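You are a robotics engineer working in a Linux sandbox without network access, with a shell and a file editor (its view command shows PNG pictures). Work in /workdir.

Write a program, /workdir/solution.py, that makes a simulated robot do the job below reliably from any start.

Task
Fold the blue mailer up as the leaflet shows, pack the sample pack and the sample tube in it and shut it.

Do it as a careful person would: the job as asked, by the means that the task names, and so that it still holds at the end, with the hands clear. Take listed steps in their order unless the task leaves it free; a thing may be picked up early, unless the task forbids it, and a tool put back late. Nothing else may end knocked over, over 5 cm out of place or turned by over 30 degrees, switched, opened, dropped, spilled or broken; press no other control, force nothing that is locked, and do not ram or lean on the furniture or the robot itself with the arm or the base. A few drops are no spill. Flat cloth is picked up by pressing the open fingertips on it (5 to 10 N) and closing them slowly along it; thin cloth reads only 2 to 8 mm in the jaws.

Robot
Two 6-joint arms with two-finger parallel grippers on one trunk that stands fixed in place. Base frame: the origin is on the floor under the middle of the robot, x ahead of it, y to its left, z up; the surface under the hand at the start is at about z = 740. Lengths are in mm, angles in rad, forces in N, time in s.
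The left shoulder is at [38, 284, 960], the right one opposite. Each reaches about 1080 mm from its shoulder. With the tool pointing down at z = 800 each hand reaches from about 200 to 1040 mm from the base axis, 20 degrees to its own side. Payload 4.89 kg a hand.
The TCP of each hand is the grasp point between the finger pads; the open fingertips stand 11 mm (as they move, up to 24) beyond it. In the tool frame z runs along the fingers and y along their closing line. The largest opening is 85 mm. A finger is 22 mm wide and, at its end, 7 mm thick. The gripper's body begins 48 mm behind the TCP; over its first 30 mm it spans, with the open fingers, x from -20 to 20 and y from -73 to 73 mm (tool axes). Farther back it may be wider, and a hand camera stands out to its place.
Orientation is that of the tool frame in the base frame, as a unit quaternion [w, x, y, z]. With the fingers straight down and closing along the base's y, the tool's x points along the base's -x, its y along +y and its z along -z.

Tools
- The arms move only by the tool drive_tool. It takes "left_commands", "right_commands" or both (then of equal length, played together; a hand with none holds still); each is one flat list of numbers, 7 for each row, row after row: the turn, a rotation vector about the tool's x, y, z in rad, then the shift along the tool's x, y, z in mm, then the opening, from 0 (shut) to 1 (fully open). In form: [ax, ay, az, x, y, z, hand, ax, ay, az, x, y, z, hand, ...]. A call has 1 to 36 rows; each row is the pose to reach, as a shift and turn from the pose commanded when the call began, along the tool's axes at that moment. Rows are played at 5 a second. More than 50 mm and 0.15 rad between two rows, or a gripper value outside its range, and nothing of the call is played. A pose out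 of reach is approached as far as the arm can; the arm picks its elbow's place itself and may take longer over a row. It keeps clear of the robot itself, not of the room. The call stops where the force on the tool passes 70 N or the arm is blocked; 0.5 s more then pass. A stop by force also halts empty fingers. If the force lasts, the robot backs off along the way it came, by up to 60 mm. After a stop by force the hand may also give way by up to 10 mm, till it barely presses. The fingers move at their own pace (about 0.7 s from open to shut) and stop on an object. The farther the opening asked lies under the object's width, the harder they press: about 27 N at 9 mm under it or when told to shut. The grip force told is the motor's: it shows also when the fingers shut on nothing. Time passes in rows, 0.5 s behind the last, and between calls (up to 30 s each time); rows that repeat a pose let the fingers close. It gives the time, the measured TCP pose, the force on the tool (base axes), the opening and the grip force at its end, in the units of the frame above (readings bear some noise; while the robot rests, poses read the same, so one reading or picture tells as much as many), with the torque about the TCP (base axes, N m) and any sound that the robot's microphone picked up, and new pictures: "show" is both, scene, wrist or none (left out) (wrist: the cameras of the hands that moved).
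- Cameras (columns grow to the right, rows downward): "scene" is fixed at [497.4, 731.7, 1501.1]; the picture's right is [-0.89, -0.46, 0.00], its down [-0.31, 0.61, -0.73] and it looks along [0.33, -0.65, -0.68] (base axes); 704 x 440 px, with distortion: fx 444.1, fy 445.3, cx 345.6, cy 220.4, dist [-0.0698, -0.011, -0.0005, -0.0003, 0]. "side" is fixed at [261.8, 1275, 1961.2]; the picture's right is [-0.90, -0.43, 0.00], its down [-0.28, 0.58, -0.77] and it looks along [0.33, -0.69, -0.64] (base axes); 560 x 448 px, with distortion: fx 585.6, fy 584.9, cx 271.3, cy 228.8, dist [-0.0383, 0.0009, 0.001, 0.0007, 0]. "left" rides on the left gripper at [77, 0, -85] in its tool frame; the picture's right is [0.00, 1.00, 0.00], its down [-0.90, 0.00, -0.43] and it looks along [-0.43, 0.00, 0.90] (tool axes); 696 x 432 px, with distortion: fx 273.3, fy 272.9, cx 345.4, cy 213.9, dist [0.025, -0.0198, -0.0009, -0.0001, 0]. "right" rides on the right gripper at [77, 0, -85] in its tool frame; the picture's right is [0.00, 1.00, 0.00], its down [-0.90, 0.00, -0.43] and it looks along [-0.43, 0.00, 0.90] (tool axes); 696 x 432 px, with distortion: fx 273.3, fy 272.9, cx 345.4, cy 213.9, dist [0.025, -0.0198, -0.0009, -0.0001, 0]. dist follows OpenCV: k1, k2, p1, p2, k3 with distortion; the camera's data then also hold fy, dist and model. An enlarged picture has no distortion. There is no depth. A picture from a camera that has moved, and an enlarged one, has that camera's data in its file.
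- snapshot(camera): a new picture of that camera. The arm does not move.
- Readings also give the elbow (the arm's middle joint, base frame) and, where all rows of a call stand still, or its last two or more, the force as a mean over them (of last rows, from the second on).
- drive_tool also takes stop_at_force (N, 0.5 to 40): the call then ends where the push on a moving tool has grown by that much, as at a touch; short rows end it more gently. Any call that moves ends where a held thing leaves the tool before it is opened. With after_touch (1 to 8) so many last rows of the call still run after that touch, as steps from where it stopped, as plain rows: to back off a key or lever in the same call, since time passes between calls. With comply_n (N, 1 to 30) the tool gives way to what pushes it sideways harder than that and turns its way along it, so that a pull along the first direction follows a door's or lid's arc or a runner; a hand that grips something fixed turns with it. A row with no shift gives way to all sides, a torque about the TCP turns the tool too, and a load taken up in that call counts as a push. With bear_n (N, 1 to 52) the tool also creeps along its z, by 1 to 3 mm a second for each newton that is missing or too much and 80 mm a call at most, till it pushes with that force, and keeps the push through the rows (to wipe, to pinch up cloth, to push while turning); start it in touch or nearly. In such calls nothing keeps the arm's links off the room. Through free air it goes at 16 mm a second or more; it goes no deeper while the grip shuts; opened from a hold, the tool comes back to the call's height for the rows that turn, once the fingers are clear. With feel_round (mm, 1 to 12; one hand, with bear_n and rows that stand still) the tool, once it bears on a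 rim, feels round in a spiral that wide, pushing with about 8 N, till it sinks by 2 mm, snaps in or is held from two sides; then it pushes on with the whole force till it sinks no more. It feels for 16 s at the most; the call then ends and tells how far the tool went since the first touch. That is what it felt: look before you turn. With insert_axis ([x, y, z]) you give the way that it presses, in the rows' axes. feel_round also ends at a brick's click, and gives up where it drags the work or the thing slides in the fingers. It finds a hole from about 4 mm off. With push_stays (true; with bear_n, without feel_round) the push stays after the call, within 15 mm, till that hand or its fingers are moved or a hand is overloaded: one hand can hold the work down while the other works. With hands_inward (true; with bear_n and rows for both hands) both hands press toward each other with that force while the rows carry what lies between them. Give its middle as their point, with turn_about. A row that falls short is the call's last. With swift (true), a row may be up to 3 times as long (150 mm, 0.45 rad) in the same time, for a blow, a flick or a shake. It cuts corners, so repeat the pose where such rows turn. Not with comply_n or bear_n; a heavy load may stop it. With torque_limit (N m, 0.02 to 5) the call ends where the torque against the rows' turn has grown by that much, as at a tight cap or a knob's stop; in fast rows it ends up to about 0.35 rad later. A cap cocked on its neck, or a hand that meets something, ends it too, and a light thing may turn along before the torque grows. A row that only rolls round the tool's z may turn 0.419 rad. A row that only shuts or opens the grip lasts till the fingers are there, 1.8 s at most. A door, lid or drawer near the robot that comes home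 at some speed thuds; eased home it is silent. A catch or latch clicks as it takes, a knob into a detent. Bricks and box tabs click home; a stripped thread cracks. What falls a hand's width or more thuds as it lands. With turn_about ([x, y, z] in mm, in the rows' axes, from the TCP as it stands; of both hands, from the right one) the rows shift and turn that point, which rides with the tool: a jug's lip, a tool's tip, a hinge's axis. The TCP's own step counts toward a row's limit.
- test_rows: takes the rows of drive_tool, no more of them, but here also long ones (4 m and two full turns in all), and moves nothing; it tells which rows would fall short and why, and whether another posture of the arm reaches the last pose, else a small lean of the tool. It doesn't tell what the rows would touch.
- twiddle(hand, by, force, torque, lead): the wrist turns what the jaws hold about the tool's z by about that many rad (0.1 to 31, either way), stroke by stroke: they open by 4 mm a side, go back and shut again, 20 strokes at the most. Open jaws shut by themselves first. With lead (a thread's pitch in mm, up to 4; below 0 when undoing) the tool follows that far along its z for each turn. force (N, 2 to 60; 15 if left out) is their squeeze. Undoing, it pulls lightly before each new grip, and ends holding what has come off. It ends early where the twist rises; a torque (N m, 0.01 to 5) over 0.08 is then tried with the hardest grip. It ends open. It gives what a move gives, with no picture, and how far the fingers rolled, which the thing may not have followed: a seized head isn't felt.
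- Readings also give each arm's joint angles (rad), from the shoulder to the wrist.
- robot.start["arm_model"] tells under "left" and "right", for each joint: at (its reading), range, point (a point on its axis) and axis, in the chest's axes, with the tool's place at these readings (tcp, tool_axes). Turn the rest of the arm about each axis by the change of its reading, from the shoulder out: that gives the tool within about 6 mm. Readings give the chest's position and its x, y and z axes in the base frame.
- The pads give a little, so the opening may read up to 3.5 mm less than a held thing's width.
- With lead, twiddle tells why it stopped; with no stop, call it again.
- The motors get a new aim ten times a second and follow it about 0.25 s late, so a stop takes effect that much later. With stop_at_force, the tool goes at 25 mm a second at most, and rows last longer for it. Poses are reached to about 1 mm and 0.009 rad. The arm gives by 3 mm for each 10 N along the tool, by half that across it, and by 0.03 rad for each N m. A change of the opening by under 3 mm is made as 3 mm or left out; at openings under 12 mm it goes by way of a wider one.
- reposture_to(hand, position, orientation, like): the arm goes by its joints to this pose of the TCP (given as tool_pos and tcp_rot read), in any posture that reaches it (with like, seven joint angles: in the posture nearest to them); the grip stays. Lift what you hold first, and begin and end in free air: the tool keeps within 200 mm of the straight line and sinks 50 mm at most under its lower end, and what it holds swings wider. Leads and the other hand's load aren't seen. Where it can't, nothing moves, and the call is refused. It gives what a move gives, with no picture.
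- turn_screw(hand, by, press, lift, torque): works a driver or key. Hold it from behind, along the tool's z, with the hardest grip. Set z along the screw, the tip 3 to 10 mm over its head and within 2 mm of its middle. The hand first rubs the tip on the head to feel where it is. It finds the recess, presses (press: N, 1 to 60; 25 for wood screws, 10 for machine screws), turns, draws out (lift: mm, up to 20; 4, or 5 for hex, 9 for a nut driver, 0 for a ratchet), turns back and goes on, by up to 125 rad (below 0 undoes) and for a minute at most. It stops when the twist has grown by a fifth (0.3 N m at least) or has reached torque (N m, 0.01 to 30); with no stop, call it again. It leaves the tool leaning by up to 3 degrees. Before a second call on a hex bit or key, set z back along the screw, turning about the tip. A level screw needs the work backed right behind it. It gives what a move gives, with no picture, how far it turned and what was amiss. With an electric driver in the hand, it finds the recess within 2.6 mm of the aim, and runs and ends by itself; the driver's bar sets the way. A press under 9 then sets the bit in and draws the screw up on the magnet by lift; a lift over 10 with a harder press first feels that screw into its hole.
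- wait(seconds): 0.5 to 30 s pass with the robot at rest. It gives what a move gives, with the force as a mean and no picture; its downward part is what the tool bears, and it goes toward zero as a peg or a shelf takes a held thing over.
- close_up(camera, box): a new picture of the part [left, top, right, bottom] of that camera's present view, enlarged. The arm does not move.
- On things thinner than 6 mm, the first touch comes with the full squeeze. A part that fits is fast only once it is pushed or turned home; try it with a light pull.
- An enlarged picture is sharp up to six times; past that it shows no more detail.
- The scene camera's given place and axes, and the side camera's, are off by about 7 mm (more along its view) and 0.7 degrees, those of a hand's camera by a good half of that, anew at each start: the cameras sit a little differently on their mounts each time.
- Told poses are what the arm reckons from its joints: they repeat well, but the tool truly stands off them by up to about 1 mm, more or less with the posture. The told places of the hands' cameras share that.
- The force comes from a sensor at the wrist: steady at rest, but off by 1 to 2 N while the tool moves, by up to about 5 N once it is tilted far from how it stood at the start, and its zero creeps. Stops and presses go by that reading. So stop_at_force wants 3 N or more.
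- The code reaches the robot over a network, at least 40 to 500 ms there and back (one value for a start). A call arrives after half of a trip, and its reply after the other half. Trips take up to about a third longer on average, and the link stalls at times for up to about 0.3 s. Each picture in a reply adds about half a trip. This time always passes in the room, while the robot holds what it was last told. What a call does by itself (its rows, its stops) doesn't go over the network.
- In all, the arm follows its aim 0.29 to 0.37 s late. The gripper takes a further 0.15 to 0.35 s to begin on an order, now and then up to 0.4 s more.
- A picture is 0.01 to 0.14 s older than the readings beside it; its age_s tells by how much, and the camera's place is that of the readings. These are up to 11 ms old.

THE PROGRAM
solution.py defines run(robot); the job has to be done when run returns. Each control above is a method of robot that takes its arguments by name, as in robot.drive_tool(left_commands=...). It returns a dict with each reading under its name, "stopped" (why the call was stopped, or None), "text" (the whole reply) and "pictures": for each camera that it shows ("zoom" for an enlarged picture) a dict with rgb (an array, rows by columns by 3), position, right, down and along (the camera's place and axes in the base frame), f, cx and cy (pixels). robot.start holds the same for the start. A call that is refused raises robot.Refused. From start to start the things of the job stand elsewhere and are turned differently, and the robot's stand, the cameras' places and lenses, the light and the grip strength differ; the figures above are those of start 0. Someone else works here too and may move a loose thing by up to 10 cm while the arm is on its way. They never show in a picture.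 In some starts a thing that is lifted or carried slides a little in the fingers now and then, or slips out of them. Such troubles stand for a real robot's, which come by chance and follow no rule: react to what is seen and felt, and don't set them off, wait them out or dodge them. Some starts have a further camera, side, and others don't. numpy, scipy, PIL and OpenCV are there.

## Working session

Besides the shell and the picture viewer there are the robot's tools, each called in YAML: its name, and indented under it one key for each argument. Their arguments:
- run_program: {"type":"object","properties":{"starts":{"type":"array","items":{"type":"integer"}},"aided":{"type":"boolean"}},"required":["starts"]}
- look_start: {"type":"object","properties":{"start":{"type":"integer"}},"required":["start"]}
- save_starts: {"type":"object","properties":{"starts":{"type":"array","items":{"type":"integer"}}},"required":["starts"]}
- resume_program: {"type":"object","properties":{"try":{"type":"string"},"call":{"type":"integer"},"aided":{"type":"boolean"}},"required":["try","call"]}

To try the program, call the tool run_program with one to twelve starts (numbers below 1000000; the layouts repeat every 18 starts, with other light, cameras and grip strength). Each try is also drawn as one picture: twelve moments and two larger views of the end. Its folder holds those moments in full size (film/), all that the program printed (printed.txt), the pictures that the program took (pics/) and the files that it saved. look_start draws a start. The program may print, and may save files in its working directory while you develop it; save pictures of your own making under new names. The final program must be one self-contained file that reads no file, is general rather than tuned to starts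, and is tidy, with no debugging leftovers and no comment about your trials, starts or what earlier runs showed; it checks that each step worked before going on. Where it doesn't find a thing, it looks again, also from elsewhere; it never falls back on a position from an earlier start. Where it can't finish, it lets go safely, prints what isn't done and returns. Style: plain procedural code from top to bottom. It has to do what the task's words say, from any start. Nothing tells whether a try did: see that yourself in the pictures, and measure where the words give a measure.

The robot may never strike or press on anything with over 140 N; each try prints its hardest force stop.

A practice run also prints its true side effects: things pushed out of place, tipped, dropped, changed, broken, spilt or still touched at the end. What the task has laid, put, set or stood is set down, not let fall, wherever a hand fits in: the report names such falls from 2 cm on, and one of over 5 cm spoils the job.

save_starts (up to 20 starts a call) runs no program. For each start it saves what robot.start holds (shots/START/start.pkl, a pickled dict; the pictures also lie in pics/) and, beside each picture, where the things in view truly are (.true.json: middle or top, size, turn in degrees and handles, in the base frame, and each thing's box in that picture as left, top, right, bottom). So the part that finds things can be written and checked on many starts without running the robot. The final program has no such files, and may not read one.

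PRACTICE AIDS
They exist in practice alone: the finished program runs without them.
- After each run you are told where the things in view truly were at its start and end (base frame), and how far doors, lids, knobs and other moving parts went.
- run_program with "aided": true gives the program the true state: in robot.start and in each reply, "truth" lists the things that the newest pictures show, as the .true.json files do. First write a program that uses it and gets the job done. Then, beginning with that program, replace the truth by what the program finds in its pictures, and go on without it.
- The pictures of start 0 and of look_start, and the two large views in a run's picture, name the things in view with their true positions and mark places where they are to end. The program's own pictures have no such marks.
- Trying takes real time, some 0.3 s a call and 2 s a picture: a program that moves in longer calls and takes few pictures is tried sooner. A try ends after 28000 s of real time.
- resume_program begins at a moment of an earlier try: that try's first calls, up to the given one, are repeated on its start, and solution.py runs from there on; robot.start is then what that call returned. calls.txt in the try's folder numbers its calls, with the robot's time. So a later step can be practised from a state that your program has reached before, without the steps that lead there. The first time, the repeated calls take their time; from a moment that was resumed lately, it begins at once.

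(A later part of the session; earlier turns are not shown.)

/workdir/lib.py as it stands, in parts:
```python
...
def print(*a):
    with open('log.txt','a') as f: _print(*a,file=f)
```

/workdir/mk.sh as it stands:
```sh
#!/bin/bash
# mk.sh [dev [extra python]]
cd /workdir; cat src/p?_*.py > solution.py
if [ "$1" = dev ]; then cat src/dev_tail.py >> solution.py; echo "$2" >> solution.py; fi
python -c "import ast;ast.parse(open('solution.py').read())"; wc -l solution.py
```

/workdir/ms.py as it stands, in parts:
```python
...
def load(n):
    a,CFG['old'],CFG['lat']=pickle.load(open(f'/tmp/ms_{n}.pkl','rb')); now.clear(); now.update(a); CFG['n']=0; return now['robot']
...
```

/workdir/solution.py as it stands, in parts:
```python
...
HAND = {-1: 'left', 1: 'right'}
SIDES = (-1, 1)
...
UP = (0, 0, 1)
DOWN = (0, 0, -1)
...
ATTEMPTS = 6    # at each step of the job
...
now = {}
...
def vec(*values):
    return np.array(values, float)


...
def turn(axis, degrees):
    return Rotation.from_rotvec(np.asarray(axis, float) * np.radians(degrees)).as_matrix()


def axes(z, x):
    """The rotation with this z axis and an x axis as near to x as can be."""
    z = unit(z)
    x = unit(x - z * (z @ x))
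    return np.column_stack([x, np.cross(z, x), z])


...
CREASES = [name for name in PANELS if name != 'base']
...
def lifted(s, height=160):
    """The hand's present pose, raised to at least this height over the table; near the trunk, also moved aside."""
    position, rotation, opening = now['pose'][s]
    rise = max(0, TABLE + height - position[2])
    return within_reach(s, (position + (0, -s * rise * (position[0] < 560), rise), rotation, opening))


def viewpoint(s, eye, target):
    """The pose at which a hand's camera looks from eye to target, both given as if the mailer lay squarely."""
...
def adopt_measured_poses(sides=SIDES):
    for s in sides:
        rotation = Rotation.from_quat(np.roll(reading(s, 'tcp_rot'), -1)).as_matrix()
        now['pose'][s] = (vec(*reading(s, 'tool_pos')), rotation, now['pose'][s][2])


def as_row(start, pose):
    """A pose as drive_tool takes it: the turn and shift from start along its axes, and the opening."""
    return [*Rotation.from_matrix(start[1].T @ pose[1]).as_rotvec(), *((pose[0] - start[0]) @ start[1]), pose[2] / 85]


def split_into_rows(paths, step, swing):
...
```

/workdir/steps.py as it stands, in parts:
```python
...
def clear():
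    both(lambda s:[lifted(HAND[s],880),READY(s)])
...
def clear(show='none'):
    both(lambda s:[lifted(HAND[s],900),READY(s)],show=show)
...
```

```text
truly, at the end (base frame, mm): blue mailer middle [721.0, 0.0, 741.0], turned -89.0 degrees; sample pack middle [708.0, -16.0, 752.0], turned 90.0 degrees; blue mailer inside top [725.0, 0.0, 743.0], turned -89.0 degrees; sample tube middle [755.0, 7.0, 751.0], turned 91.0 degrees; blue mailer left wall top middle [719.0, 100.0, 804.0], turned to 92.6 degrees (shut 90.0, open 0.0); blue mailer right wall top middle [723.0, -100.0, 804.0], turned to 93.3 degrees (shut 90.0, open 0.0); blue mailer right front ear middle [688.0, -101.0, 772.0], turned to 89.5 degrees (shut 90.0, open 0.0); blue mailer left front ear middle [685.0, 100.0, 772.0], turned to 89.5 degrees (shut 90.0, open 0.0); blue mailer left lid wing middle [720.0, 89.0, 779.0], turned to 97.3 degrees (shut 90.0, open 0.0); blue mailer right lid wing middle [723.0, -89.0, 779.0], turned to 98.0 degrees (shut 90.0, open 0.0); blue mailer left outer wall middle [719.0, 104.0, 773.0], turned to 89.6 degrees (shut 90.0, open 0.0); blue mailer right outer wall middle [723.0, -103.0, 773.0], turned to 89.6 degrees (shut 90.0, open 0.0); blue mailer left inner wall middle [719.0, 96.0, 773.0], turned to 86.8 degrees (shut 90.0, open 0.0); blue mailer right inner wall middle [723.0, -96.0, 773.0], turned to 86.0 degrees (shut 90.0, open 0.0); blue mailer lid middle [721.0, 0.0, 802.0], turned to 91.0 degrees (shut 90.0, open 0.0); blue mailer left back ear middle [753.0, 101.0, 771.0], turned to 89.6 degrees (shut 90.0, open 0.0)
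truly, parts that move: blue mailer left inner wall turns from 90 (shut) to 0 (open) degrees: 0 at the start, -1 to 109.6 on the way, 86.8 at the end; blue mailer left back ear turns from 90 (shut) to 0 (open) degrees: 0 at the start, -24 to 161.2 on the way, 89.6 at the end; blue mailer left wall top turns from 90 (shut) to 0 (open) degrees: 0 at the start, 0 to 98.5 on the way, 92.6 at the end; blue mailer left outer wall turns from 90 (shut) to 0 (open) degrees: 0 at the start, 0 to 90.4 on the way, 89.6 at the end; blue mailer left lid wing turns from 90 (shut) to 0 (open) degrees: 0 at the start, 0 to 168.7 on the way, 97.3 at the end; blue mailer left front ear turns from 90 (shut) to 0 (open) degrees: -0 at the start, -25.1 to 159 on the way, 89.5 at the end; blue mailer right front ear turns from 90 (shut) to 0 (open) degrees: -0 at the start, -25.1 to 160.8 on the way, 89.5 at the end; blue mailer back wall turns from 90 (shut) to 0 (open) degrees: -0 at the start, -0 to 145 on the way, 91.2 at the end
The mailer is folded, packed and shut.

start 118: the program ran to its end; ended at 550 s after 209 calls; force stops 0; side effects: none; picture: runs/037_start118/film.png
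truly, at the start (base frame, mm): blue mailer middle [721.0, 0.0, 741.0], turned -73.0 degrees; sample pack middle [895.0, 341.0, 749.0], turned -80.0 degrees; blue mailer inside top [725.0, 1.0, 743.0], turned -73.0 degrees; sample tube middle [814.0, -311.0, 748.0], turned 15.0 degrees; blue mailer right front ear middle [672.0, -149.0, 741.0], turned to -0.0 degrees (shut 90.0, open 0.0); blue mailer left inner wall middle [661.0, 195.0, 741.0], turned to 0.0 degrees (shut 90.0, open 0.0); blue mailer left wall top middle [671.0, 162.0, 741.0], turned to 0.0 degrees (shut 90.0, open 0.0); blue mailer right inner wall middle [782.0, -195.0, 741.0], turned to 0.0 degrees (shut 90.0, open 0.0); blue mailer left front ear middle [596.0, 95.0, 741.0], turned to -0.0 degrees (shut 90.0, open 0.0); blue mailer right wall top middle [772.0, -162.0, 741.0], turned to 0.0 degrees (shut 90.0, open 0.0); blue mailer right outer wall middle [762.0, -129.0, 741.0], turned to 0.0 degrees (shut 90.0, open 0.0); blue mailer left outer wall middle [681.0, 129.0, 741.0], turned to 0.0 degrees (shut 90.0, open 0.0); blue mailer front wall middle [633.0, -27.0, 741.0], turned to 0.0 degrees (shut 90.0, open 0.0); blue mailer left back ear middle [771.0, 149.0, 741.0], turned to 0.0 degrees (shut 90.0, open 0.0); blue mailer right back ear middle [847.0, -94.0, 741.0], turned to 0.0 degrees (shut 90.0, open 0.0)
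truly, at the end (base frame, mm): blue mailer middle [724.0, 2.0, 741.0], turned -89.0 degrees; sample pack middle [710.0, -12.0, 752.0], turned -88.0 degrees; blue mailer inside top [728.0, 2.0, 743.0], turned -89.0 degrees; blue mailer left wall top middle [722.0, 102.0, 804.0], turned to 92.4 degrees (shut 90.0, open 0.0); blue mailer right wall top middle [726.0, -98.0, 804.0], turned to 93.0 degrees (shut 90.0, open 0.0); blue mailer left front ear middle [688.0, 101.0, 772.0], turned to 89.5 degrees (shut 90.0, open 0.0); blue mailer right front ear middle [692.0, -99.0, 772.0], turned to 89.5 degrees (shut 90.0, open 0.0); blue mailer left lid wing middle [723.0, 90.0, 779.0], turned to 99.1 degrees (shut 90.0, open 0.0); blue mailer right lid wing middle [726.0, -86.0, 779.0], turned to 99.0 degrees (shut 90.0, open 0.0); blue mailer left outer wall middle [722.0, 106.0, 773.0], turned to 89.6 degrees (shut 90.0, open 0.0); blue mailer left inner wall middle [722.0, 98.0, 773.0], turned to 86.9 degrees (shut 90.0, open 0.0); blue mailer right outer wall middle [726.0, -101.0, 773.0], turned to 89.6 degrees (shut 90.0, open 0.0); blue mailer right inner wall middle [726.0, -94.0, 773.0], turned to 86.3 degrees (shut 90.0, open 0.0); blue mailer lid middle [725.0, 2.0, 802.0], turned to 91.0 degrees (shut 90.0, open 0.0); blue mailer left back ear middle [756.0, 103.0, 771.0], turned to 89.6 degrees (shut 90.0, open 0.0); blue mailer front wall middle [662.0, 1.0, 773.0], turned to 89.2 degrees (shut 90.0, open 0.0)
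truly, parts that move: blue mailer right front ear turns from 90 (shut) to 0 (open) degrees: -0 at the start, -24.3 to 161.6 on the way, 89.5 at the end; blue mailer left inner wall turns from 90 (shut) to 0 (open) degrees: 0 at the start, -1 to 108.6 on the way, 86.9 at the end; blue mailer left wall top turns from 90 (shut) to 0 (open) degrees: 0 at the start, 0 to 97.7 on the way, 92.4 at the end; blue mailer right inner wall turns from 90 (shut) to 0 (open) degrees: 0 at the start, -0.5 to 108.6 on the way, 86.3 at the end; blue mailer left front ear turns from 90 (shut) to 0 (open) degrees: -0 at the start, -24.3 to 158.2 on the way, 89.5 at the end; blue mailer right wall top turns from 90 (shut) to 0 (open) degrees: 0 at the start, 0 to 98.4 on the way, 93 at the end; blue mailer right outer wall turns from 90 (shut) to 0 (open) degrees: 0 at the start, 0 to 90.3 on the way, 89.6 at the end; blue mailer left outer wall turns from 90 (shut) to 0 (open) degrees: 0 at the start, 0 to 90.1 on the way, 89.6 at the end
The mailer is folded, packed and shut.

start 120: the program ran to its end; ended at 653 s after 219 calls; force stops 0; side effects: none; picture: runs/037_start120/film.png
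truly, at the start (base frame, mm): blue mailer middle [758.0, -5.0, 741.0], turned -115.0 degrees; sample pack middle [780.0, 306.0, 749.0], turned 178.0 degrees; blue mailer inside top [762.0, -7.0, 743.0], turned -115.0 degrees; sample tube middle [969.0, -342.0, 748.0], turned 23.0 degrees; blue mailer left front ear middle [729.0, 149.0, 741.0], turned to -0.0 degrees (shut 90.0, open 0.0); blue mailer left inner wall middle [844.0, 180.0, 741.0], turned to 0.0 degrees (shut 90.0, open 0.0); blue mailer left wall top middle [830.0, 149.0, 741.0], turned to 0.0 degrees (shut 90.0, open 0.0); blue mailer left outer wall middle [815.0, 117.0, 741.0], turned to 0.0 degrees (shut 90.0, open 0.0); blue mailer front wall middle [674.0, 34.0, 741.0], turned to 0.0 degrees (shut 90.0, open 0.0)
truly, at the end (base frame, mm): blue mailer middle [720.0, 0.0, 741.0], turned -89.0 degrees; sample pack middle [707.0, -15.0, 752.0], turned 91.0 degrees; blue mailer inside top [724.0, 0.0, 743.0], turned -89.0 degrees; sample tube middle [753.0, 8.0, 751.0], turned 91.0 degrees; blue mailer right wall top middle [722.0, -100.0, 805.0], turned to 87.4 degrees (shut 90.0, open 0.0); blue mailer left wall top middle [719.0, 101.0, 804.0], turned to 91.9 degrees (shut 90.0, open 0.0); blue mailer right front ear middle [687.0, -100.0, 772.0], turned to 89.5 degrees (shut 90.0, open 0.0); blue mailer left front ear middle [685.0, 100.0, 772.0], turned to 89.5 degrees (shut 90.0, open 0.0); blue mailer right lid wing middle [722.0, -88.0, 779.0], turned to 100.0 degrees (shut 90.0, open 0.0); blue mailer left lid wing middle [719.0, 89.0, 779.0], turned to 98.3 degrees (shut 90.0, open 0.0); blue mailer left outer wall middle [719.0, 104.0, 773.0], turned to 89.6 degrees (shut 90.0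, open 0.0); blue mailer right outer wall middle [722.0, -103.0, 773.0], turned to 89.6 degrees (shut 90.0, open 0.0); blue mailer right inner wall middle [722.0, -96.0, 774.0], turned to 91.9 degrees (shut 90.0, open 0.0); blue mailer left inner wall middle [719.0, 97.0, 773.0], turned to 87.4 degrees (shut 90.0, open 0.0); blue mailer lid middle [721.0, 0.0, 802.0], turned to 91.1 degrees (shut 90.0, open 0.0); blue mailer left back ear middle [752.0, 101.0, 771.0], turned to 89.6 degrees (shut 90.0, open 0.0)
truly, parts that move: blue mailer left front ear turns from 90 (shut) to 0 (open) degrees: -0 at the start, -22.3 to 157.6 on the way, 89.5 at the end; blue mailer left inner wall turns from 90 (shut) to 0 (open) degrees: 0 at the start, -0.5 to 99.7 on the way, 87.4 at the end; blue mailer left wall top turns from 90 (shut) to 0 (open) degrees: 0 at the start, 0 to 98.4 on the way, 91.9 at the end; blue mailer left outer wall turns from 90 (shut) to 0 (open) degrees: 0 at the start, 0 to 90.5 on the way, 89.6 at the end; blue mailer front wall turns from 90 (shut) to 0 (open) degrees: 0 at the start, 0 to 144.4 on the way, 89.2 at the end; blue mailer right inner wall turns from 90 (shut) to 0 (open) degrees: 0 at the start, -0.6 to 109.4 on the way, 91.9 at the end; blue mailer right wall top turns from 90 (shut) to 0 (open) degrees: 0 at the start, 0 to 98.5 on the way, 87.4 at the end; blue mailer right front ear turns from 90 (shut) to 0 (open) degrees: -0 at the start, -22.3 to 160.7 on the way, 89.5 at the end
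The mailer is folded, packed and shut.

start 122: the program ran to its end; ended at 597 s after 217 calls; force stops 0; side effects: none; picture: runs/037_start122/film.png
truly, at the start (base frame, mm): blue mailer middle [769.0, 3.0, 741.0], turned -131.0 degrees; sample pack middle [897.0, 361.0, 749.0], turned 41.0 degrees; blue mailer inside top [772.0, 1.0, 743.0], turned -131.0 degrees; sample tube middle [747.0, -311.0, 748.0], turned 110.0 degrees; blue mailer right inner wall middle [636.0, -152.0, 741.0], turned to 0.0 degrees (shut 90.0, open 0.0); blue mailer right wall top middle [658.0, -126.0, 741.0], turned to 0.0 degrees (shut 90.0, open 0.0); blue mailer right outer wall middle [681.0, -99.0, 741.0], turned to 0.0 degrees (shut 90.0, open 0.0); blue mailer right back ear middle [755.0, -153.0, 741.0], turned to 0.0 degrees (shut 90.0, open 0.0); blue mailer right front ear middle [616.0, -34.0, 741.0], turned to -0.0 degrees (shut 90.0, open 0.0); blue mailer right lid wing middle [834.0, -205.0, 741.0], turned to 0.0 degrees (shut 90.0, open 0.0); blue mailer front wall middle [698.0, 63.0, 741.0], turned to 0.0 degrees (shut 90.0, open 0.0); blue mailer back wall middle [839.0, -57.0, 741.0], turned to -0.0 degrees (shut 90.0, open 0.0); blue mailer left front ear middle [782.0, 160.0, 741.0], turned to -0.0 degrees (shut 90.0, open 0.0); blue mailer lid middle [909.0, -117.0, 741.0], turned to -0.0 degrees (shut 90.0, open 0.0)
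truly, at the end (base frame, mm): blue mailer middle [721.0, 0.0, 741.0], turned -90.0 degrees; sample pack middle [708.0, -14.0, 752.0], turned -90.0 degrees; blue mailer inside top [725.0, 0.0, 743.0], turned -90.0 degrees; sample tube middle [756.0, 7.0, 751.0], turned 89.0 degrees; blue mailer right wall top middle [721.0, -100.0, 805.0], turned to 87.3 degrees (shut 90.0, open 0.0); blue mailer left wall top middle [721.0, 101.0, 804.0], turned to 91.0 degrees (shut 90.0, open 0.0); blue mailer left front ear middle [687.0, 101.0, 772.0], turned to 89.5 degrees (shut 90.0, open 0.0); blue mailer right front ear middle [687.0, -100.0, 772.0], turned to 89.5 degrees (shut 90.0, open 0.0); blue mailer left lid wing middle [721.0, 89.0, 779.0], turned to 99.3 degrees (shut 90.0, open 0.0); blue mailer right lid wing middle [721.0, -88.0, 779.0], turned to 97.9 degrees (shut 90.0, open 0.0); blue mailer left outer wall middle [721.0, 104.0, 773.0], turned to 89.6 degrees (shut 90.0, open 0.0); blue mailer right outer wall middle [721.0, -103.0, 773.0], turned to 89.6 degrees (shut 90.0, open 0.0); blue mailer right inner wall middle [721.0, -96.0, 774.0], turned to 92.0 degrees (shut 90.0, open 0.0); blue mailer left inner wall middle [721.0, 97.0, 773.0], turned to 88.4 degrees (shut 90.0, open 0.0); blue mailer lid middle [721.0, 0.0, 802.0], turned to 91.1 degrees (shut 90.0, open 0.0); blue mailer left back ear middle [754.0, 101.0, 771.0], turned to 89.6 degrees (shut 90.0, open 0.0)
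truly, parts that move: blue mailer right inner wall turns from 90 (shut) to 0 (open) degrees: 0 at the start, -1 to 109.4 on the way, 92 at the end; blue mailer right wall top turns from 90 (shut) to 0 (open) degrees: 0 at the start, 0 to 98.4 on the way, 87.3 at the end; blue mailer right outer wall turns from 90 (shut) to 0 (open) degrees: 0 at the start, 0 to 90.1 on the way, 89.6 at the end; blue mailer right back ear turns from 90 (shut) to 0 (open) degrees: 0 at the start, -9.4 to 156.6 on the way, 89.5 at the end; blue mailer right front ear turns from 90 (shut) to 0 (open) degrees: -0 at the start, -22.9 to 161.3 on the way, 89.5 at the end; blue mailer right lid wing turns from 90 (shut) to 0 (open) degrees: 0 at the start, 0 to 169.8 on the way, 97.9 at the end; blue mailer front wall turns from 90 (shut) to 0 (open) degrees: 0 at the start, 0 to 144.6 on the way, 89.3 at the end; blue mailer back wall turns from 90 (shut) to 0 (open) degrees: -0 at the start, -0 to 144.3 on the way, 91.1 at the end
The mailer is folded, packed and shut.

start 123: the program ran to its end; ended at 196 s after 87 calls; force stops 0; side effects: none; picture: runs/037_start123/film.png
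truly, at the start (base frame, mm): blue mailer middle [710.0, 154.0, 741.0], turned -101.0 degrees; sample pack middle [914.0, 525.0, 749.0], turned 30.0 degrees; blue mailer inside top [714.0, 154.0, 743.0], turned -101.0 degrees; sample tube middle [782.0, -155.0, 748.0], turned 119.0 degrees; blue mailer right inner wall middle [671.0, -46.0, 741.0], turned to 0.0 degrees (shut 90.0, open 0.0); blue mailer right wall top middle [677.0, -12.0, 741.0], turned to 0.0 degrees (shut 90.0, open 0.0); blue mailer left inner wall middle [750.0, 355.0, 741.0], turned to 0.0 degrees (shut 90.0, open 0.0); blue mailer left front ear middle [645.0, 297.0, 741.0], turned to -0.0 degrees (shut 90.0, open 0.0); blue mailer left wall top middle [743.0, 321.0, 741.0], turned to 0.0 degrees (shut 90.0, open 0.0); blue mailer right outer wall middle [684.0, 22.0, 741.0], turned to 0.0 degrees (shut 90.0, open 0.0); blue mailer right front ear middle [596.0, 47.0, 741.0], turned to -0.0 degrees (shut 90.0, open 0.0); blue mailer left outer wall middle [736.0, 287.0, 741.0], turned to 0.0 degrees (shut 90.0, open 0.0); blue mailer right back ear middle [775.0, 12.0, 741.0], turned to 0.0 degrees (shut 90.0, open 0.0); blue mailer left back ear middle [825.0, 262.0, 741.0], turned to 0.0 degrees (shut 90.0, open 0.0); blue mailer right lid wing middle [870.0, 5.0, 741.0], turned to 0.0 degrees (shut 90.0, open 0.0); blue mailer front wall middle [619.0, 172.0, 741.0], turned to 0.0 degrees (shut 90.0, open 0.0)
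truly, at the end (base frame, mm): blue mailer middle [656.0, 0.0, 741.0], turned -92.0 degrees; sample pack middle [914.0, 525.0, 749.0], turned 30.0 degrees; blue mailer inside top [660.0, -1.0, 743.0], turned -92.0 degrees; sample tube middle [852.0, -303.0, 748.0], turned 119.0 degrees; blue mailer back wall middle [745.0, -3.0, 757.0], turned to 30.2 degrees (shut 90.0, open 0.0); blue mailer left front ear middle [569.0, 130.0, 742.0], turned to 0.0 degrees (shut 90.0, open 0.0); blue mailer front wall middle [564.0, 3.0, 742.0], turned to 1.1 degrees (shut 90.0, open 0.0); blue mailer lid middle [824.0, -6.0, 804.0], turned to 0.2 degrees (shut 90.0, open 0.0); blue mailer right back ear middle [740.0, -131.0, 757.0], turned to 0.0 degrees (shut 90.0, open 0.0); blue mailer right outer wall middle [652.0, -135.0, 742.0], turned to 0.0 degrees (shut 90.0, open 0.0); blue mailer left back ear middle [748.0, 124.0, 757.0], turned to -0.0 degrees (shut 90.0, open 0.0); blue mailer left outer wall middle [661.0, 135.0, 742.0], turned to 0.0 degrees (shut 90.0, open 0.0); blue mailer left inner wall middle [663.0, 204.0, 742.0], turned to -0.0 degrees (shut 90.0, open 0.0); blue mailer right lid wing middle [821.0, -122.0, 804.0], turned to 0.0 degrees (shut 90.0, open 0.0); blue mailer left wall top middle [662.0, 169.0, 742.0], turned to -0.0 degrees (shut 90.0, open 0.0); blue mailer left lid wing middle [829.0, 109.0, 804.0], turned to 0.0 degrees (shut 90.0, open 0.0)
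truly, parts that move: blue mailer right inner wall turns from 90 (shut) to 0 (open) degrees: 0 at the start, 0 to 0 on the way, -0 at the end; blue mailer right wall top turns from 90 (shut) to 0 (open) degrees: 0 at the start, 0 to 0 on the way, -0 at the end; blue mailer left inner wall turns from 90 (shut) to 0 (open) degrees: 0 at the start, 0 to 0 on the way, -0 at the end; blue mailer left front ear turns from 90 (shut) to 0 (open) degrees: -0 at the start, -0 to 0.1 on the way, 0 at the end; blue mailer left wall top turns from 90 (shut) to 0 (open) degrees: 0 at the start, 0 to 0 on the way, -0 at the end; blue mailer right outer wall turns from 90 (shut) to 0 (open) degrees: 0 at the start, 0 to 0.2 on the way, 0 at the end; blue mailer right front ear turns from 90 (shut) to 0 (open) degrees: -0 at the start, -0 to -0 on the way, -0 at the end; blue mailer left outer wall turns from 90 (shut) to 0 (open) degrees: 0 at the start, 0 to 0.2 on the way, 0 at the end
crease the back wall: a pose is out of reach
while getting clear: a pose is out of reach
while getting clear: a pose is out of reach
crease the back wall: a pose is out of reach
while getting clear: a pose is out of reach
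while getting clear: a pose is out of reach
crease the back wall: a pose is out of reach
while getting clear: a pose is out of reach
while getting clear: a pose is out of reach
crease the back wall: a pose is out of reach
while getting clear: a pose is out of reach
while getting clear: a pose is out of reach
crease the back wall: a pose is out of reach
while getting clear: a pose is out of reach
while getting clear: a pose is out of reach
crease the back wall: a pose is out of reach
while getting clear: a pose is out of reach
while getting clear: a pose is out of reach
Not done: crease the back wall, fold the back wall up, fold the front wall up, fold the left ears in, fold the right ears in, crease the left side, crease the right side, close the left side, close the right side, fold the left wing, fold the right wing, pack the tube, pack the pack, fold the tuck flap, shut the lid.

start 125: the program ran to its end; ended at 563 s after 214 calls; force stops 0; side effects: none; picture: runs/037_start125/film.png
truly, at the start (base frame, mm): blue mailer middle [713.0, -33.0, 741.0], turned -95.0 degrees; sample pack middle [739.0, 266.0, 749.0], turned -25.0 degrees; blue mailer inside top [717.0, -33.0, 743.0], turned -95.0 degrees; sample tube middle [945.0, -298.0, 748.0], turned -164.0 degrees; blue mailer left front ear middle [633.0, 103.0, 741.0], turned to -0.0 degrees (shut 90.0, open 0.0); blue mailer left wall top middle [729.0, 137.0, 741.0], turned to 0.0 degrees (shut 90.0, open 0.0); blue mailer left inner wall middle [732.0, 171.0, 741.0], turned to 0.0 degrees (shut 90.0, open 0.0); blue mailer left outer wall middle [725.0, 102.0, 741.0], turned to 0.0 degrees (shut 90.0, open 0.0); blue mailer front wall middle [621.0, -24.0, 741.0],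 turned to 0.0 degrees (shut 90.0, open 0.0); blue mailer left back ear middle [816.0, 86.0, 741.0], turned to 0.0 degrees (shut 90.0, open 0.0); blue mailer back wall middle [806.0, -41.0, 741.0], turned to -0.0 degrees (shut 90.0, open 0.0); blue mailer right front ear middle [610.0, -151.0, 741.0], turned to -0.0 degrees (shut 90.0, open 0.0); blue mailer left lid wing middle [908.0, 66.0, 741.0], turned to 0.0 degrees (shut 90.0, open 0.0); blue mailer right outer wall middle [701.0, -167.0, 741.0], turned to 0.0 degrees (shut 90.0, open 0.0); blue mailer lid middle [897.0, -49.0, 741.0], turned to -0.0 degrees (shut 90.0, open 0.0)
truly, at the end (base frame, mm): blue mailer middle [724.0, 0.0, 741.0], turned -89.0 degrees; sample pack middle [710.0, -18.0, 752.0], turned -89.0 degrees; blue mailer inside top [728.0, 0.0, 743.0], turned -89.0 degrees; sample tube middle [759.0, 6.0, 751.0], turned -88.0 degrees; blue mailer left wall top middle [722.0, 100.0, 804.0], turned to 93.3 degrees (shut 90.0, open 0.0); blue mailer right wall top middle [726.0, -100.0, 805.0], turned to 87.6 degrees (shut 90.0, open 0.0); blue mailer left front ear middle [687.0, 99.0, 772.0], turned to 89.5 degrees (shut 90.0, open 0.0); blue mailer left lid wing middle [722.0, 88.0, 779.0], turned to 98.5 degrees (shut 90.0, open 0.0); blue mailer right lid wing middle [726.0, -89.0, 779.0], turned to 97.4 degrees (shut 90.0, open 0.0); blue mailer left outer wall middle [722.0, 103.0, 773.0], turned to 89.6 degrees (shut 90.0, open 0.0); blue mailer left inner wall middle [722.0, 96.0, 773.0], turned to 86.1 degrees (shut 90.0, open 0.0); blue mailer right outer wall middle [726.0, -104.0, 773.0], turned to 89.6 degrees (shut 90.0, open 0.0); blue mailer right inner wall middle [726.0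, -97.0, 774.0], turned to 91.8 degrees (shut 90.0, open 0.0); blue mailer lid middle [724.0, 0.0, 802.0], turned to 91.0 degrees (shut 90.0, open 0.0); blue mailer left back ear middle [755.0, 101.0, 771.0], turned to 89.6 degrees (shut 90.0, open 0.0); blue mailer front wall middle [662.0, -1.0, 773.0], turned to 89.2 degrees (shut 90.0, open 0.0)
truly, parts that move: blue mailer left front ear turns from 90 (shut) to 0 (open) degrees: -0 at the start, -17.5 to 160.9 on the way, 89.5 at the end; blue mailer left wall top turns from 90 (shut) to 0 (open) degrees: 0 at the start, 0 to 96.5 on the way, 93.3 at the end; blue mailer left inner wall turns from 90 (shut) to 0 (open) degrees: 0 at the start, -0.8 to 100 on the way, 86.1 at the end; blue mailer left outer wall turns from 90 (shut) to 0 (open) degrees: 0 at the start, 0 to 90.5 on the way, 89.6 at the end; blue mailer front wall turns from 90 (shut) to 0 (open) degrees: 0 at the start, 0 to 142.7 on the way, 89.2 at the end; blue mailer left back ear turns from 90 (shut) to 0 (open) degrees: 0 at the start, -25.8 to 156.9 on the way, 89.6 at the end; blue mailer back wall turns from 90 (shut) to 0 (open) degrees: -0 at the start, -0 to 145.7 on the way, 91.1 at the end; blue mailer right front ear turns from 90 (shut) to 0 (open) degrees: -0 at the start, -17.5 to 159.9 on the way, 89.5 at the end
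The mailer is folded, packed and shut.

start 126: the program ran to its end; ended at 596 s after 210 calls; force stops 0; side effects: none; picture: runs/037_start126/film.png
truly, at the start (base frame, mm): blue mailer middle [823.0, 76.0, 741.0], turned 140.0 degrees; sample pack middle [708.0, 411.0, 749.0], turned 123.0 degrees; blue mailer inside top [820.0, 73.0, 743.0], turned 140.0 degrees; sample tube middle [944.0, -314.0, 748.0], turned 65.0 degrees; blue mailer right inner wall middle [667.0, 208.0, 741.0], turned to 0.0 degrees (shut 90.0, open 0.0); blue mailer right wall top middle [693.0, 186.0, 741.0], turned to 0.0 degrees (shut 90.0, open 0.0); blue mailer right front ear middle [785.0, 229.0, 741.0], turned to -0.0 degrees (shut 90.0, open 0.0); blue mailer right outer wall middle [720.0, 164.0, 741.0], turned to 0.0 degrees (shut 90.0, open 0.0); blue mailer right back ear middle [666.0, 89.0, 741.0], turned to 0.0 degrees (shut 90.0, open 0.0)
truly, at the end (base frame, mm): blue mailer middle [721.0, 0.0, 741.0], turned -90.0 degrees; sample pack middle [708.0, -16.0, 752.0], turned 90.0 degrees; blue mailer inside top [725.0, 0.0, 743.0], turned -90.0 degrees; sample tube middle [755.0, 4.0, 751.0], turned 90.0 degrees; blue mailer left wall top middle [721.0, 100.0, 804.0], turned to 90.5 degrees (shut 90.0, open 0.0); blue mailer right wall top middle [722.0, -100.0, 805.0], turned to 87.7 degrees (shut 90.0, open 0.0); blue mailer left front ear middle [686.0, 100.0, 772.0], turned to 89.5 degrees (shut 90.0, open 0.0); blue mailer right front ear middle [688.0, -101.0, 772.0], turned to 89.5 degrees (shut 90.0, open 0.0); blue mailer left lid wing middle [721.0, 88.0, 779.0], turned to 99.0 degrees (shut 90.0, open 0.0); blue mailer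 right lid wing middle [723.0, -89.0, 779.0], turned to 98.1 degrees (shut 90.0, open 0.0); blue mailer left outer wall middle [721.0, 103.0, 773.0], turned to 89.6 degrees (shut 90.0, open 0.0); blue mailer left inner wall middle [721.0, 96.0, 773.0], turned to 88.8 degrees (shut 90.0, open 0.0); blue mailer right outer wall middle [722.0, -104.0, 773.0], turned to 89.6 degrees (shut 90.0, open 0.0); blue mailer right inner wall middle [722.0, -97.0, 774.0], turned to 91.7 degrees (shut 90.0, open 0.0); blue mailer lid middle [722.0, 0.0, 802.0], turned to 91.2 degrees (shut 90.0, open 0.0); blue mailer left back ear middle [754.0, 100.0, 771.0], turned to 89.6 degrees (shut 90.0, open 0.0)
truly, parts that move: blue mailer right inner wall turns from 90 (shut) to 0 (open) degrees: 0 at the start, -0.8 to 99.2 on the way, 91.7 at the end; blue mailer right wall top turns from 90 (shut) to 0 (open) degrees: 0 at the start, 0 to 98.9 on the way, 87.7 at the end; blue mailer right front ear turns from 90 (shut) to 0 (open) degrees: -0 at the start, -23.5 to 159.7 on the way, 89.5 at the end; blue mailer right outer wall turns from 90 (shut) to 0 (open) degrees: 0 at the start, -0.1 to 89.9 on the way, 89.6 at the end; blue mailer right back ear turns from 90 (shut) to 0 (open) degrees: 0 at the start, -11.4 to 156.4 on the way, 89.5 at the end; blue mailer tuck flap turns from 90 (shut) to 0 (open) degrees: -0 at the start, -0 to 112 on the way, 88.4 at the end; blue mailer lid turns from 90 (shut) to 0 (open) degrees: -0 at the start, -10.2 to 91.2 on the way, 91.2 at the end; blue mailer right lid wing turns from 90 (shut) to 0 (open) degrees: 0 at the start, 0 to 170.4 on the way, 98.1 at the end
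The mailer is folded, packed and shut.
```

```bash
cd /workdir
cp solution.py final_037.py; sed -n 14,40p runs/037_start123/calls.txt | tr '\n' ';'; echo; ls runs/037_start123/pics | tr '\n' ' '; grep -n -i "reach" runs/031_start44/log.txt | head -5 | cut -c1-400; grep -h "reach" runs/03[45]_*/log.txt | cut -c1-330 | head
```

```text
14 33.3 s drive_tool;15 37.2 s drive_tool;16 41.1 s drive_tool;17 43.2 s drive_tool;18 51.8 s drive_tool;19 53.1 s drive_tool;20 55.7 s drive_tool;21 60.2 s drive_tool;22 61.4 s drive_tool;23 65.5 s drive_tool;24 69.4 s drive_tool;25 70.7 s drive_tool;26 72.0 s drive_tool;27 73.6 s drive_tool;28 76.1 s drive_tool;29 78.2 s drive_tool;30 79.8 s drive_tool;31 80.8 s drive_tool;32 82.3 s drive_tool;33 84.8 s drive_tool;34 86.1 s drive_tool;35 90.0 s drive_tool;36 93.1 s drive_tool;37 94.9 s drive_tool;38 96.6 s drive_tool;39 99.1 s drive_tool;40 101.0 s drive_tool;
000_left.json 000_left.png 000_right.json 000_right.png 000_scene.json 000_scene.png 000_side.json 000_side.png 001_left.json 001_left.png 001_right.json 001_right.png 002_left.json 002_left.png 002_right.json 002_right.png 004_left.json 004_left.png 004_right.json 004_right.png 007_right.json 007_right.png 008_right.json 008_right.png 019_left.json 019_left.png 019_right.json 019_right.png 021_left.json 021_left.png 021_right.json 021_right.png 027_left.json 027_left.png 027_right.json 027_right.png 040_left.json 040_left.png 040_right.json 040_right.png 043_left.json 043_left.png 043_right.json 043_right.png 054_left.json 054_left.png 054_right.json 054_right.png 058_left.json 058_left.png 058_right.json 058_right.png 068_left.json 068_left.png 068_right.json 068_right.png 072_left.json 072_left.png 072_right.json 072_right.png 082_left.json 082_left.png 082_right.json 082_right.png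 086_left.json 086_left.png 086_right.json 086_right.png 096_left.json 096_left.png 096_right.json 096_right.png 099_left.json 099_left.png 099_right.json 099_right.png 109_left.json 109_left.png 109_right.json 109_right.png 112_left.json 112_left.png 112_right.json 112_right.png 24:  11 50.9 crease_back_wall:912 bw=27 fw=1 mailer[668, -5, 770, -82, 27] | l[1,0,0]w0.0 r[0,-2,17]w52.1 left hand out of reach, approached as far as the arm can: row 12 (row 12: the arm would meet the robot's body; short by 4.0 mm and 0.0 rad)
25:TROUBLE a pose is out of reach
27:  13 53.8 back_off:542  | l[2,0,0]w15.9 r[0,-2,17]w52.1 left hand out of reach, approached as far as the arm can: row 1 (row 1: the arm would meet the robot's body; short by 18.0 mm and 0.0 rad)
28:  14 55.0 look:579  | l[1,0,0]w15.9 r[0,0,0]w50.0 left hand out of reach, approached as far as the arm can: row 1 (row 1: the arm would meet the robot's body; short by 35.0 mm and 0.0 rad) stopped in row 2 (right hand): the held thing left the tool; the commanded pose is now the
32:  18 66.7 crease_back_wall:912 bw=29 mailer[669, -4, 772, -82, 29] | l[1,0,0]w0.0 r[0,-2,14]w51.3 left hand out of reach, approached as far as the arm can: row 12 (row 12: the arm would meet the robot's body; short by 4.0 mm and 0.0 rad)
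```

View /workdir/runs/037_start123/film.png

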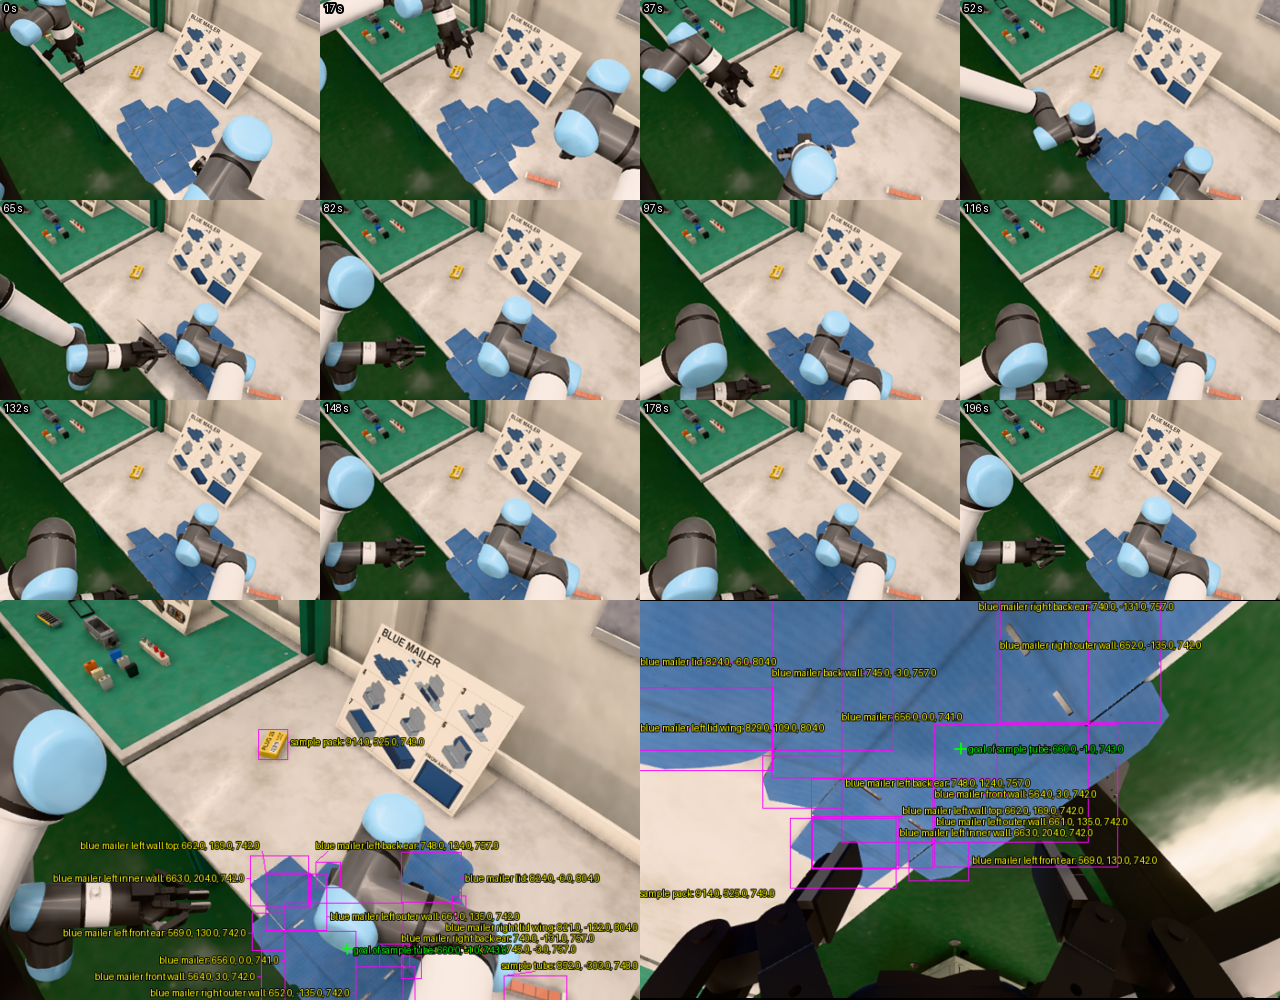

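```bash
cd /workdir && cat src/p?_*.py > solution.py && cat >> solution.py <<'E'

def run(robot):
    import pickle
    now.clear()
    now.update(robot=robot, reply=robot.start, clicks=0, held=None, unsure={}, place=vec(656, 0, -92), views=[],
               folds=dict.fromkeys(CREASES, 0.0), play=dict.fromkeys(CREASES, 0), pose={s: (None, None, 0) for s in SIDES})
    adopt_measured_poses()
    out = [('start', {k: v for k, v in robot.start.items() if k not in ('pictures',)})]
    def test(s, path):
        c = [float(v) for p in path for v in as_row(now['pose'][s], p)]
        try: return robot.test_rows(**{HAND[s] + '_commands': c})['text']
        except robot.Refused as e: return 'REFUSED ' + str(e)
    rows = split_into_rows({-1: [lifted(-1), viewpoint(-1, (-230, -170, 310), (0, 10, 40))]}, 40, .14)
    out.append(('look', [r[-1] for r in rows], test(-1, [r[-1] for r in rows])))
    R0 = now['pose'][-1][1]; p0 = now['pose'][-1][0]
    for name, z in (('lever', (0.4, 0.87, -0.42)), ('steep', (0.4, 0.87, -0.9)), ('side', (0.7, 0.7, -0.42))):
        R = turn(UP, -90) @ axes(z, DOWN)
        for y in (0, 60, 120, 200, 300):
            for h in (730, 790, 850, 900, 980):
                path = [(vec(600, p0[1], p0[2]), R0, 0), (vec(600, y, h), R, 0)] + [(vec(x, y, h), R, 0) for x in range(570, 329, -10)]
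                out.append((name, y, h, R, test(-1, path)))
    pickle.dump(out, open('probe.pkl', 'wb'))
E
echo
```

```text
(no output)
```

resume_program:
  try: "037_start123"
  call: 27

```text
start 123: the program ran to its end; ended at 78 s after 76 calls; force stops 0; side effects: none; picture: runs/038_start123/film.png
truly, at the start (base frame, mm): blue mailer middle [710.0, 154.0, 741.0], turned -101.0 degrees; sample pack middle [914.0, 525.0, 749.0], turned 30.0 degrees; blue mailer inside top [714.0, 154.0, 743.0], turned -101.0 degrees; sample tube middle [782.0, -155.0, 748.0], turned 119.0 degrees; blue mailer right inner wall middle [671.0, -46.0, 741.0], turned to 0.0 degrees (shut 90.0, open 0.0); blue mailer right wall top middle [677.0, -12.0, 741.0], turned to 0.0 degrees (shut 90.0, open 0.0); blue mailer left inner wall middle [750.0, 355.0, 741.0], turned to 0.0 degrees (shut 90.0, open 0.0); blue mailer left front ear middle [645.0, 297.0, 741.0], turned to -0.0 degrees (shut 90.0, open 0.0); blue mailer left wall top middle [743.0, 321.0, 741.0], turned to 0.0 degrees (shut 90.0, open 0.0); blue mailer right outer wall middle [684.0, 22.0, 741.0], turned to 0.0 degrees (shut 90.0, open 0.0); blue mailer right front ear middle [596.0, 47.0, 741.0], turned to -0.0 degrees (shut 90.0, open 0.0); blue mailer left outer wall middle [736.0, 287.0, 741.0], turned to 0.0 degrees (shut 90.0, open 0.0); blue mailer right back ear middle [775.0, 12.0, 741.0], turned to 0.0 degrees (shut 90.0, open 0.0); blue mailer left back ear middle [825.0, 262.0, 741.0], turned to 0.0 degrees (shut 90.0, open 0.0); blue mailer right lid wing middle [870.0, 5.0, 741.0], turned to 0.0 degrees (shut 90.0, open 0.0); blue mailer front wall middle [619.0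, 172.0, 741.0], turned to 0.0 degrees (shut 90.0, open 0.0)
truly, at the end (base frame, mm): blue mailer middle [664.0, 0.0, 770.0], turned -92.0 degrees; sample pack middle [914.0, 525.0, 749.0], turned 30.0 degrees; blue mailer inside top [668.0, -1.0, 769.0], turned -92.0 degrees; sample tube middle [852.0, -303.0, 748.0], turned 119.0 degrees; blue mailer front wall middle [581.0, 2.0, 813.0], turned to 1.3 degrees (shut 90.0, open 0.0); blue mailer back wall middle [750.0, -3.0, 742.0], turned to 26.6 degrees (shut 90.0, open 0.0); blue mailer left front ear middle [587.0, 130.0, 812.0], turned to 0.1 degrees (shut 90.0, open 0.0); blue mailer right outer wall middle [659.0, -135.0, 770.0], turned to 0.0 degrees (shut 90.0, open 0.0); blue mailer left outer wall middle [668.0, 134.0, 770.0], turned to 0.0 degrees (shut 90.0, open 0.0); blue mailer right front ear middle [578.0, -125.0, 812.0], turned to 0.0 degrees (shut 90.0, open 0.0); blue mailer right back ear middle [744.0, -131.0, 742.0], turned to 0.0 degrees (shut 90.0, open 0.0); blue mailer left back ear middle [753.0, 124.0, 742.0], turned to 0.0 degrees (shut 90.0, open 0.0); blue mailer right wall top middle [658.0, -170.0, 770.0], turned to 0.0 degrees (shut 90.0, open 0.0); blue mailer left wall top middle [670.0, 169.0, 770.0], turned to 0.0 degrees (shut 90.0, open 0.0); blue mailer lid middle [841.0, -6.0, 742.0], turned to 0.5 degrees (shut 90.0, open 0.0); blue mailer right inner wall middle [657.0, -204.0, 770.0], turned to 0.0 degrees (shut 90.0, open 0.0)
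truly, parts that move: blue mailer right inner wall turns from 90 (shut) to 0 (open) degrees: 0 at the start, 0 to 0 on the way, 0 at the end; blue mailer right wall top turns from 90 (shut) to 0 (open) degrees: 0 at the start, 0 to 0 on the way, 0 at the end; blue mailer left inner wall turns from 90 (shut) to 0 (open) degrees: 0 at the start, 0 to 0 on the way, 0 at the end; blue mailer left front ear turns from 90 (shut) to 0 (open) degrees: -0 at the start, -0 to 0.1 on the way, 0.1 at the end; blue mailer left wall top turns from 90 (shut) to 0 (open) degrees: 0 at the start, 0 to 0 on the way, 0 at the end; blue mailer right outer wall turns from 90 (shut) to 0 (open) degrees: 0 at the start, 0 to 0 on the way, 0 at the end; blue mailer right front ear turns from 90 (shut) to 0 (open) degrees: -0 at the start, -0 to -0 on the way, 0 at the end; blue mailer left outer wall turns from 90 (shut) to 0 (open) degrees: 0 at the start, 0 to 0 on the way, 0 at the end
```

```bash
cd /workdir && ./mk.sh && python - <<'E'
import pickle,numpy as np
np.set_printoptions(precision=2,suppress=True)
o=pickle.load(open('runs/038_start123/probe.pkl','rb'))
s=o[0][1]; print({k:s[k] for k in s if k.startswith('left_') or k=='time_s'})
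print([np.round(p[0]).astype(int).tolist() for p in o[1][1]]); print(o[1][2][:900])
for r in o[2:4]: print(r[:3],r[4][:500])
E
cat kin.py | head -60
```

```text
1301 solution.py
{'time_s': 73.6, 'left_tool_pos': [486.2, 88.7, 726.9], 'left_tcp_rot': [0.531, 0.192, 0.816, -0.126], 'left_wrist_force': [1.0, -0.2, -0.8], 'left_moment': [-0.04, -0.08, -0.04], 'left_opening': 0.0, 'left_grasp_force': 28.5, 'left_joint angles': [0.37, 1.241, 0.0, 2.281, 4.676, 1.485, -0.035], 'left_elbow': [432.1, 268.0, 1096.9]}
[[486, 113, 752], [486, 138, 776], [486, 163, 801], [486, 188, 826], [486, 212, 851], [486, 237, 875], [486, 262, 900], [498, 242, 920], [509, 221, 941], [520, 201, 961], [532, 181, 981], [543, 160, 1002], [555, 140, 1022]]
left hand would fall short: row 6, 7 (row 6: the arm would meet the robot's body; short by 31.0 mm and 0.0 rad; another posture of the arm reaches the last pose)
('lever', 0, 730) left hand would fall short: row 17, 18, 19, 20, 21, 22, 23, 24, 25, 26, 27 (row 17: the arm would meet the robot's body; short by 9.0 mm and 0.0 rad; no clear posture reaches the last pose from here; it does with the tool turned by [0.209, 0.471, 0.0] rad about the base axes)
('lever', 0, 790) left hand would fall short: row 16, 17, 18, 19, 20, 21, 22, 23, 24, 25, 26, 27 (row 16: the arm would meet the robot's body; short by 5.0 mm and 0.0 rad; no clear posture reaches the last pose from here; it does with the tool turned by [0.105, 0.244, 0.0] rad about the base axes)
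import numpy as np
def ik(hand,p,R,flip=1):
    """joint angles (6), link points; None if out of reach"""
    sg=1 if hand=='left' else -1
    B=np.array([60.,420.*sg,960.]); z=R[:,2]; W=p-242*z; d=W-B; r=np.hypot(d[0],d[1])
    if r<140: return None
    az=np.arctan2(d[1],d[0])+sg*np.arcsin(134/r)
    a=np.array([np.cos(az),np.sin(az),0]); n=np.array([-a[1],a[0],0])
    a5=np.cross(z,n); s5=np.linalg.norm(a5)
    if s5<1e-3: return None
    a5/=s5*flip
    W2=W-100*a5; W1=W2+sg*127*n
    x=(W1-B)@a; h=W1[2]-B[2]; L=np.hypot(x,h)
    slack=817-L
    c=np.clip((L*L-425**2-392**2)/(2*425*392),-1,1); q3=np.arccos(c)
    q2=np.arctan2(x,h)-np.arctan2(392*np.sin(q3),425+392*np.cos(q3))
    E=B+425*(np.sin(q2)*a+np.cos(q2)*np.array([0,0,1.]))
    pitch=np.arctan2(-a5[2],a5@a); q4=q2+q3-pitch
    q5=flip*np.arccos(np.clip(-sg*(z@n),-1,1))
    q6=-sg*np.arctan2(np.cross(-a5,R[:,0])@z,-a5@R[:,0])
    return dict(q=np.array([-sg*az,q2,q3,q4,q5,q6]),slack=slack,B=B,E=E,W1=W1,W2=W2,W=W,n=n*sg,a5=a5,z=z)
def capsules(k,p):
    n=k['n']; z=k['z']
    return [(k['B']-138*n,k['E']-138*n,55),(k['E']-170*n,k['E']+30*n,62),(k['E']-7*n,k['W1'],42),(k['W1']+50*n,k['W2'],42),
            (k['W2']-50*k['a5'],k['W'],42),(k['W']-50*z,p-110*z,40)]
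if __name__=='__main__':
    import pickle
    from lib import quat_R
    for s in (0,5,7):
        d=pickle.load(open(f'shots/{s}/start.pkl','rb'))
        for h in ('left','right'):
            k=ik(h,np.array(d[h+'_tool_pos']),quat_R(d[h+'_tcp_rot'])); print(np.round(k['q'],3),d[h+'_joint angles'])
    k=ik('left',np.array([772.2,111.5,1015.7]),quat_R([-0.182,0,0.983,0.002])); print(np.round(k['q'],3),k['slack'],[0.213,1.145,0.059,0.843,1.497,0.199])
```

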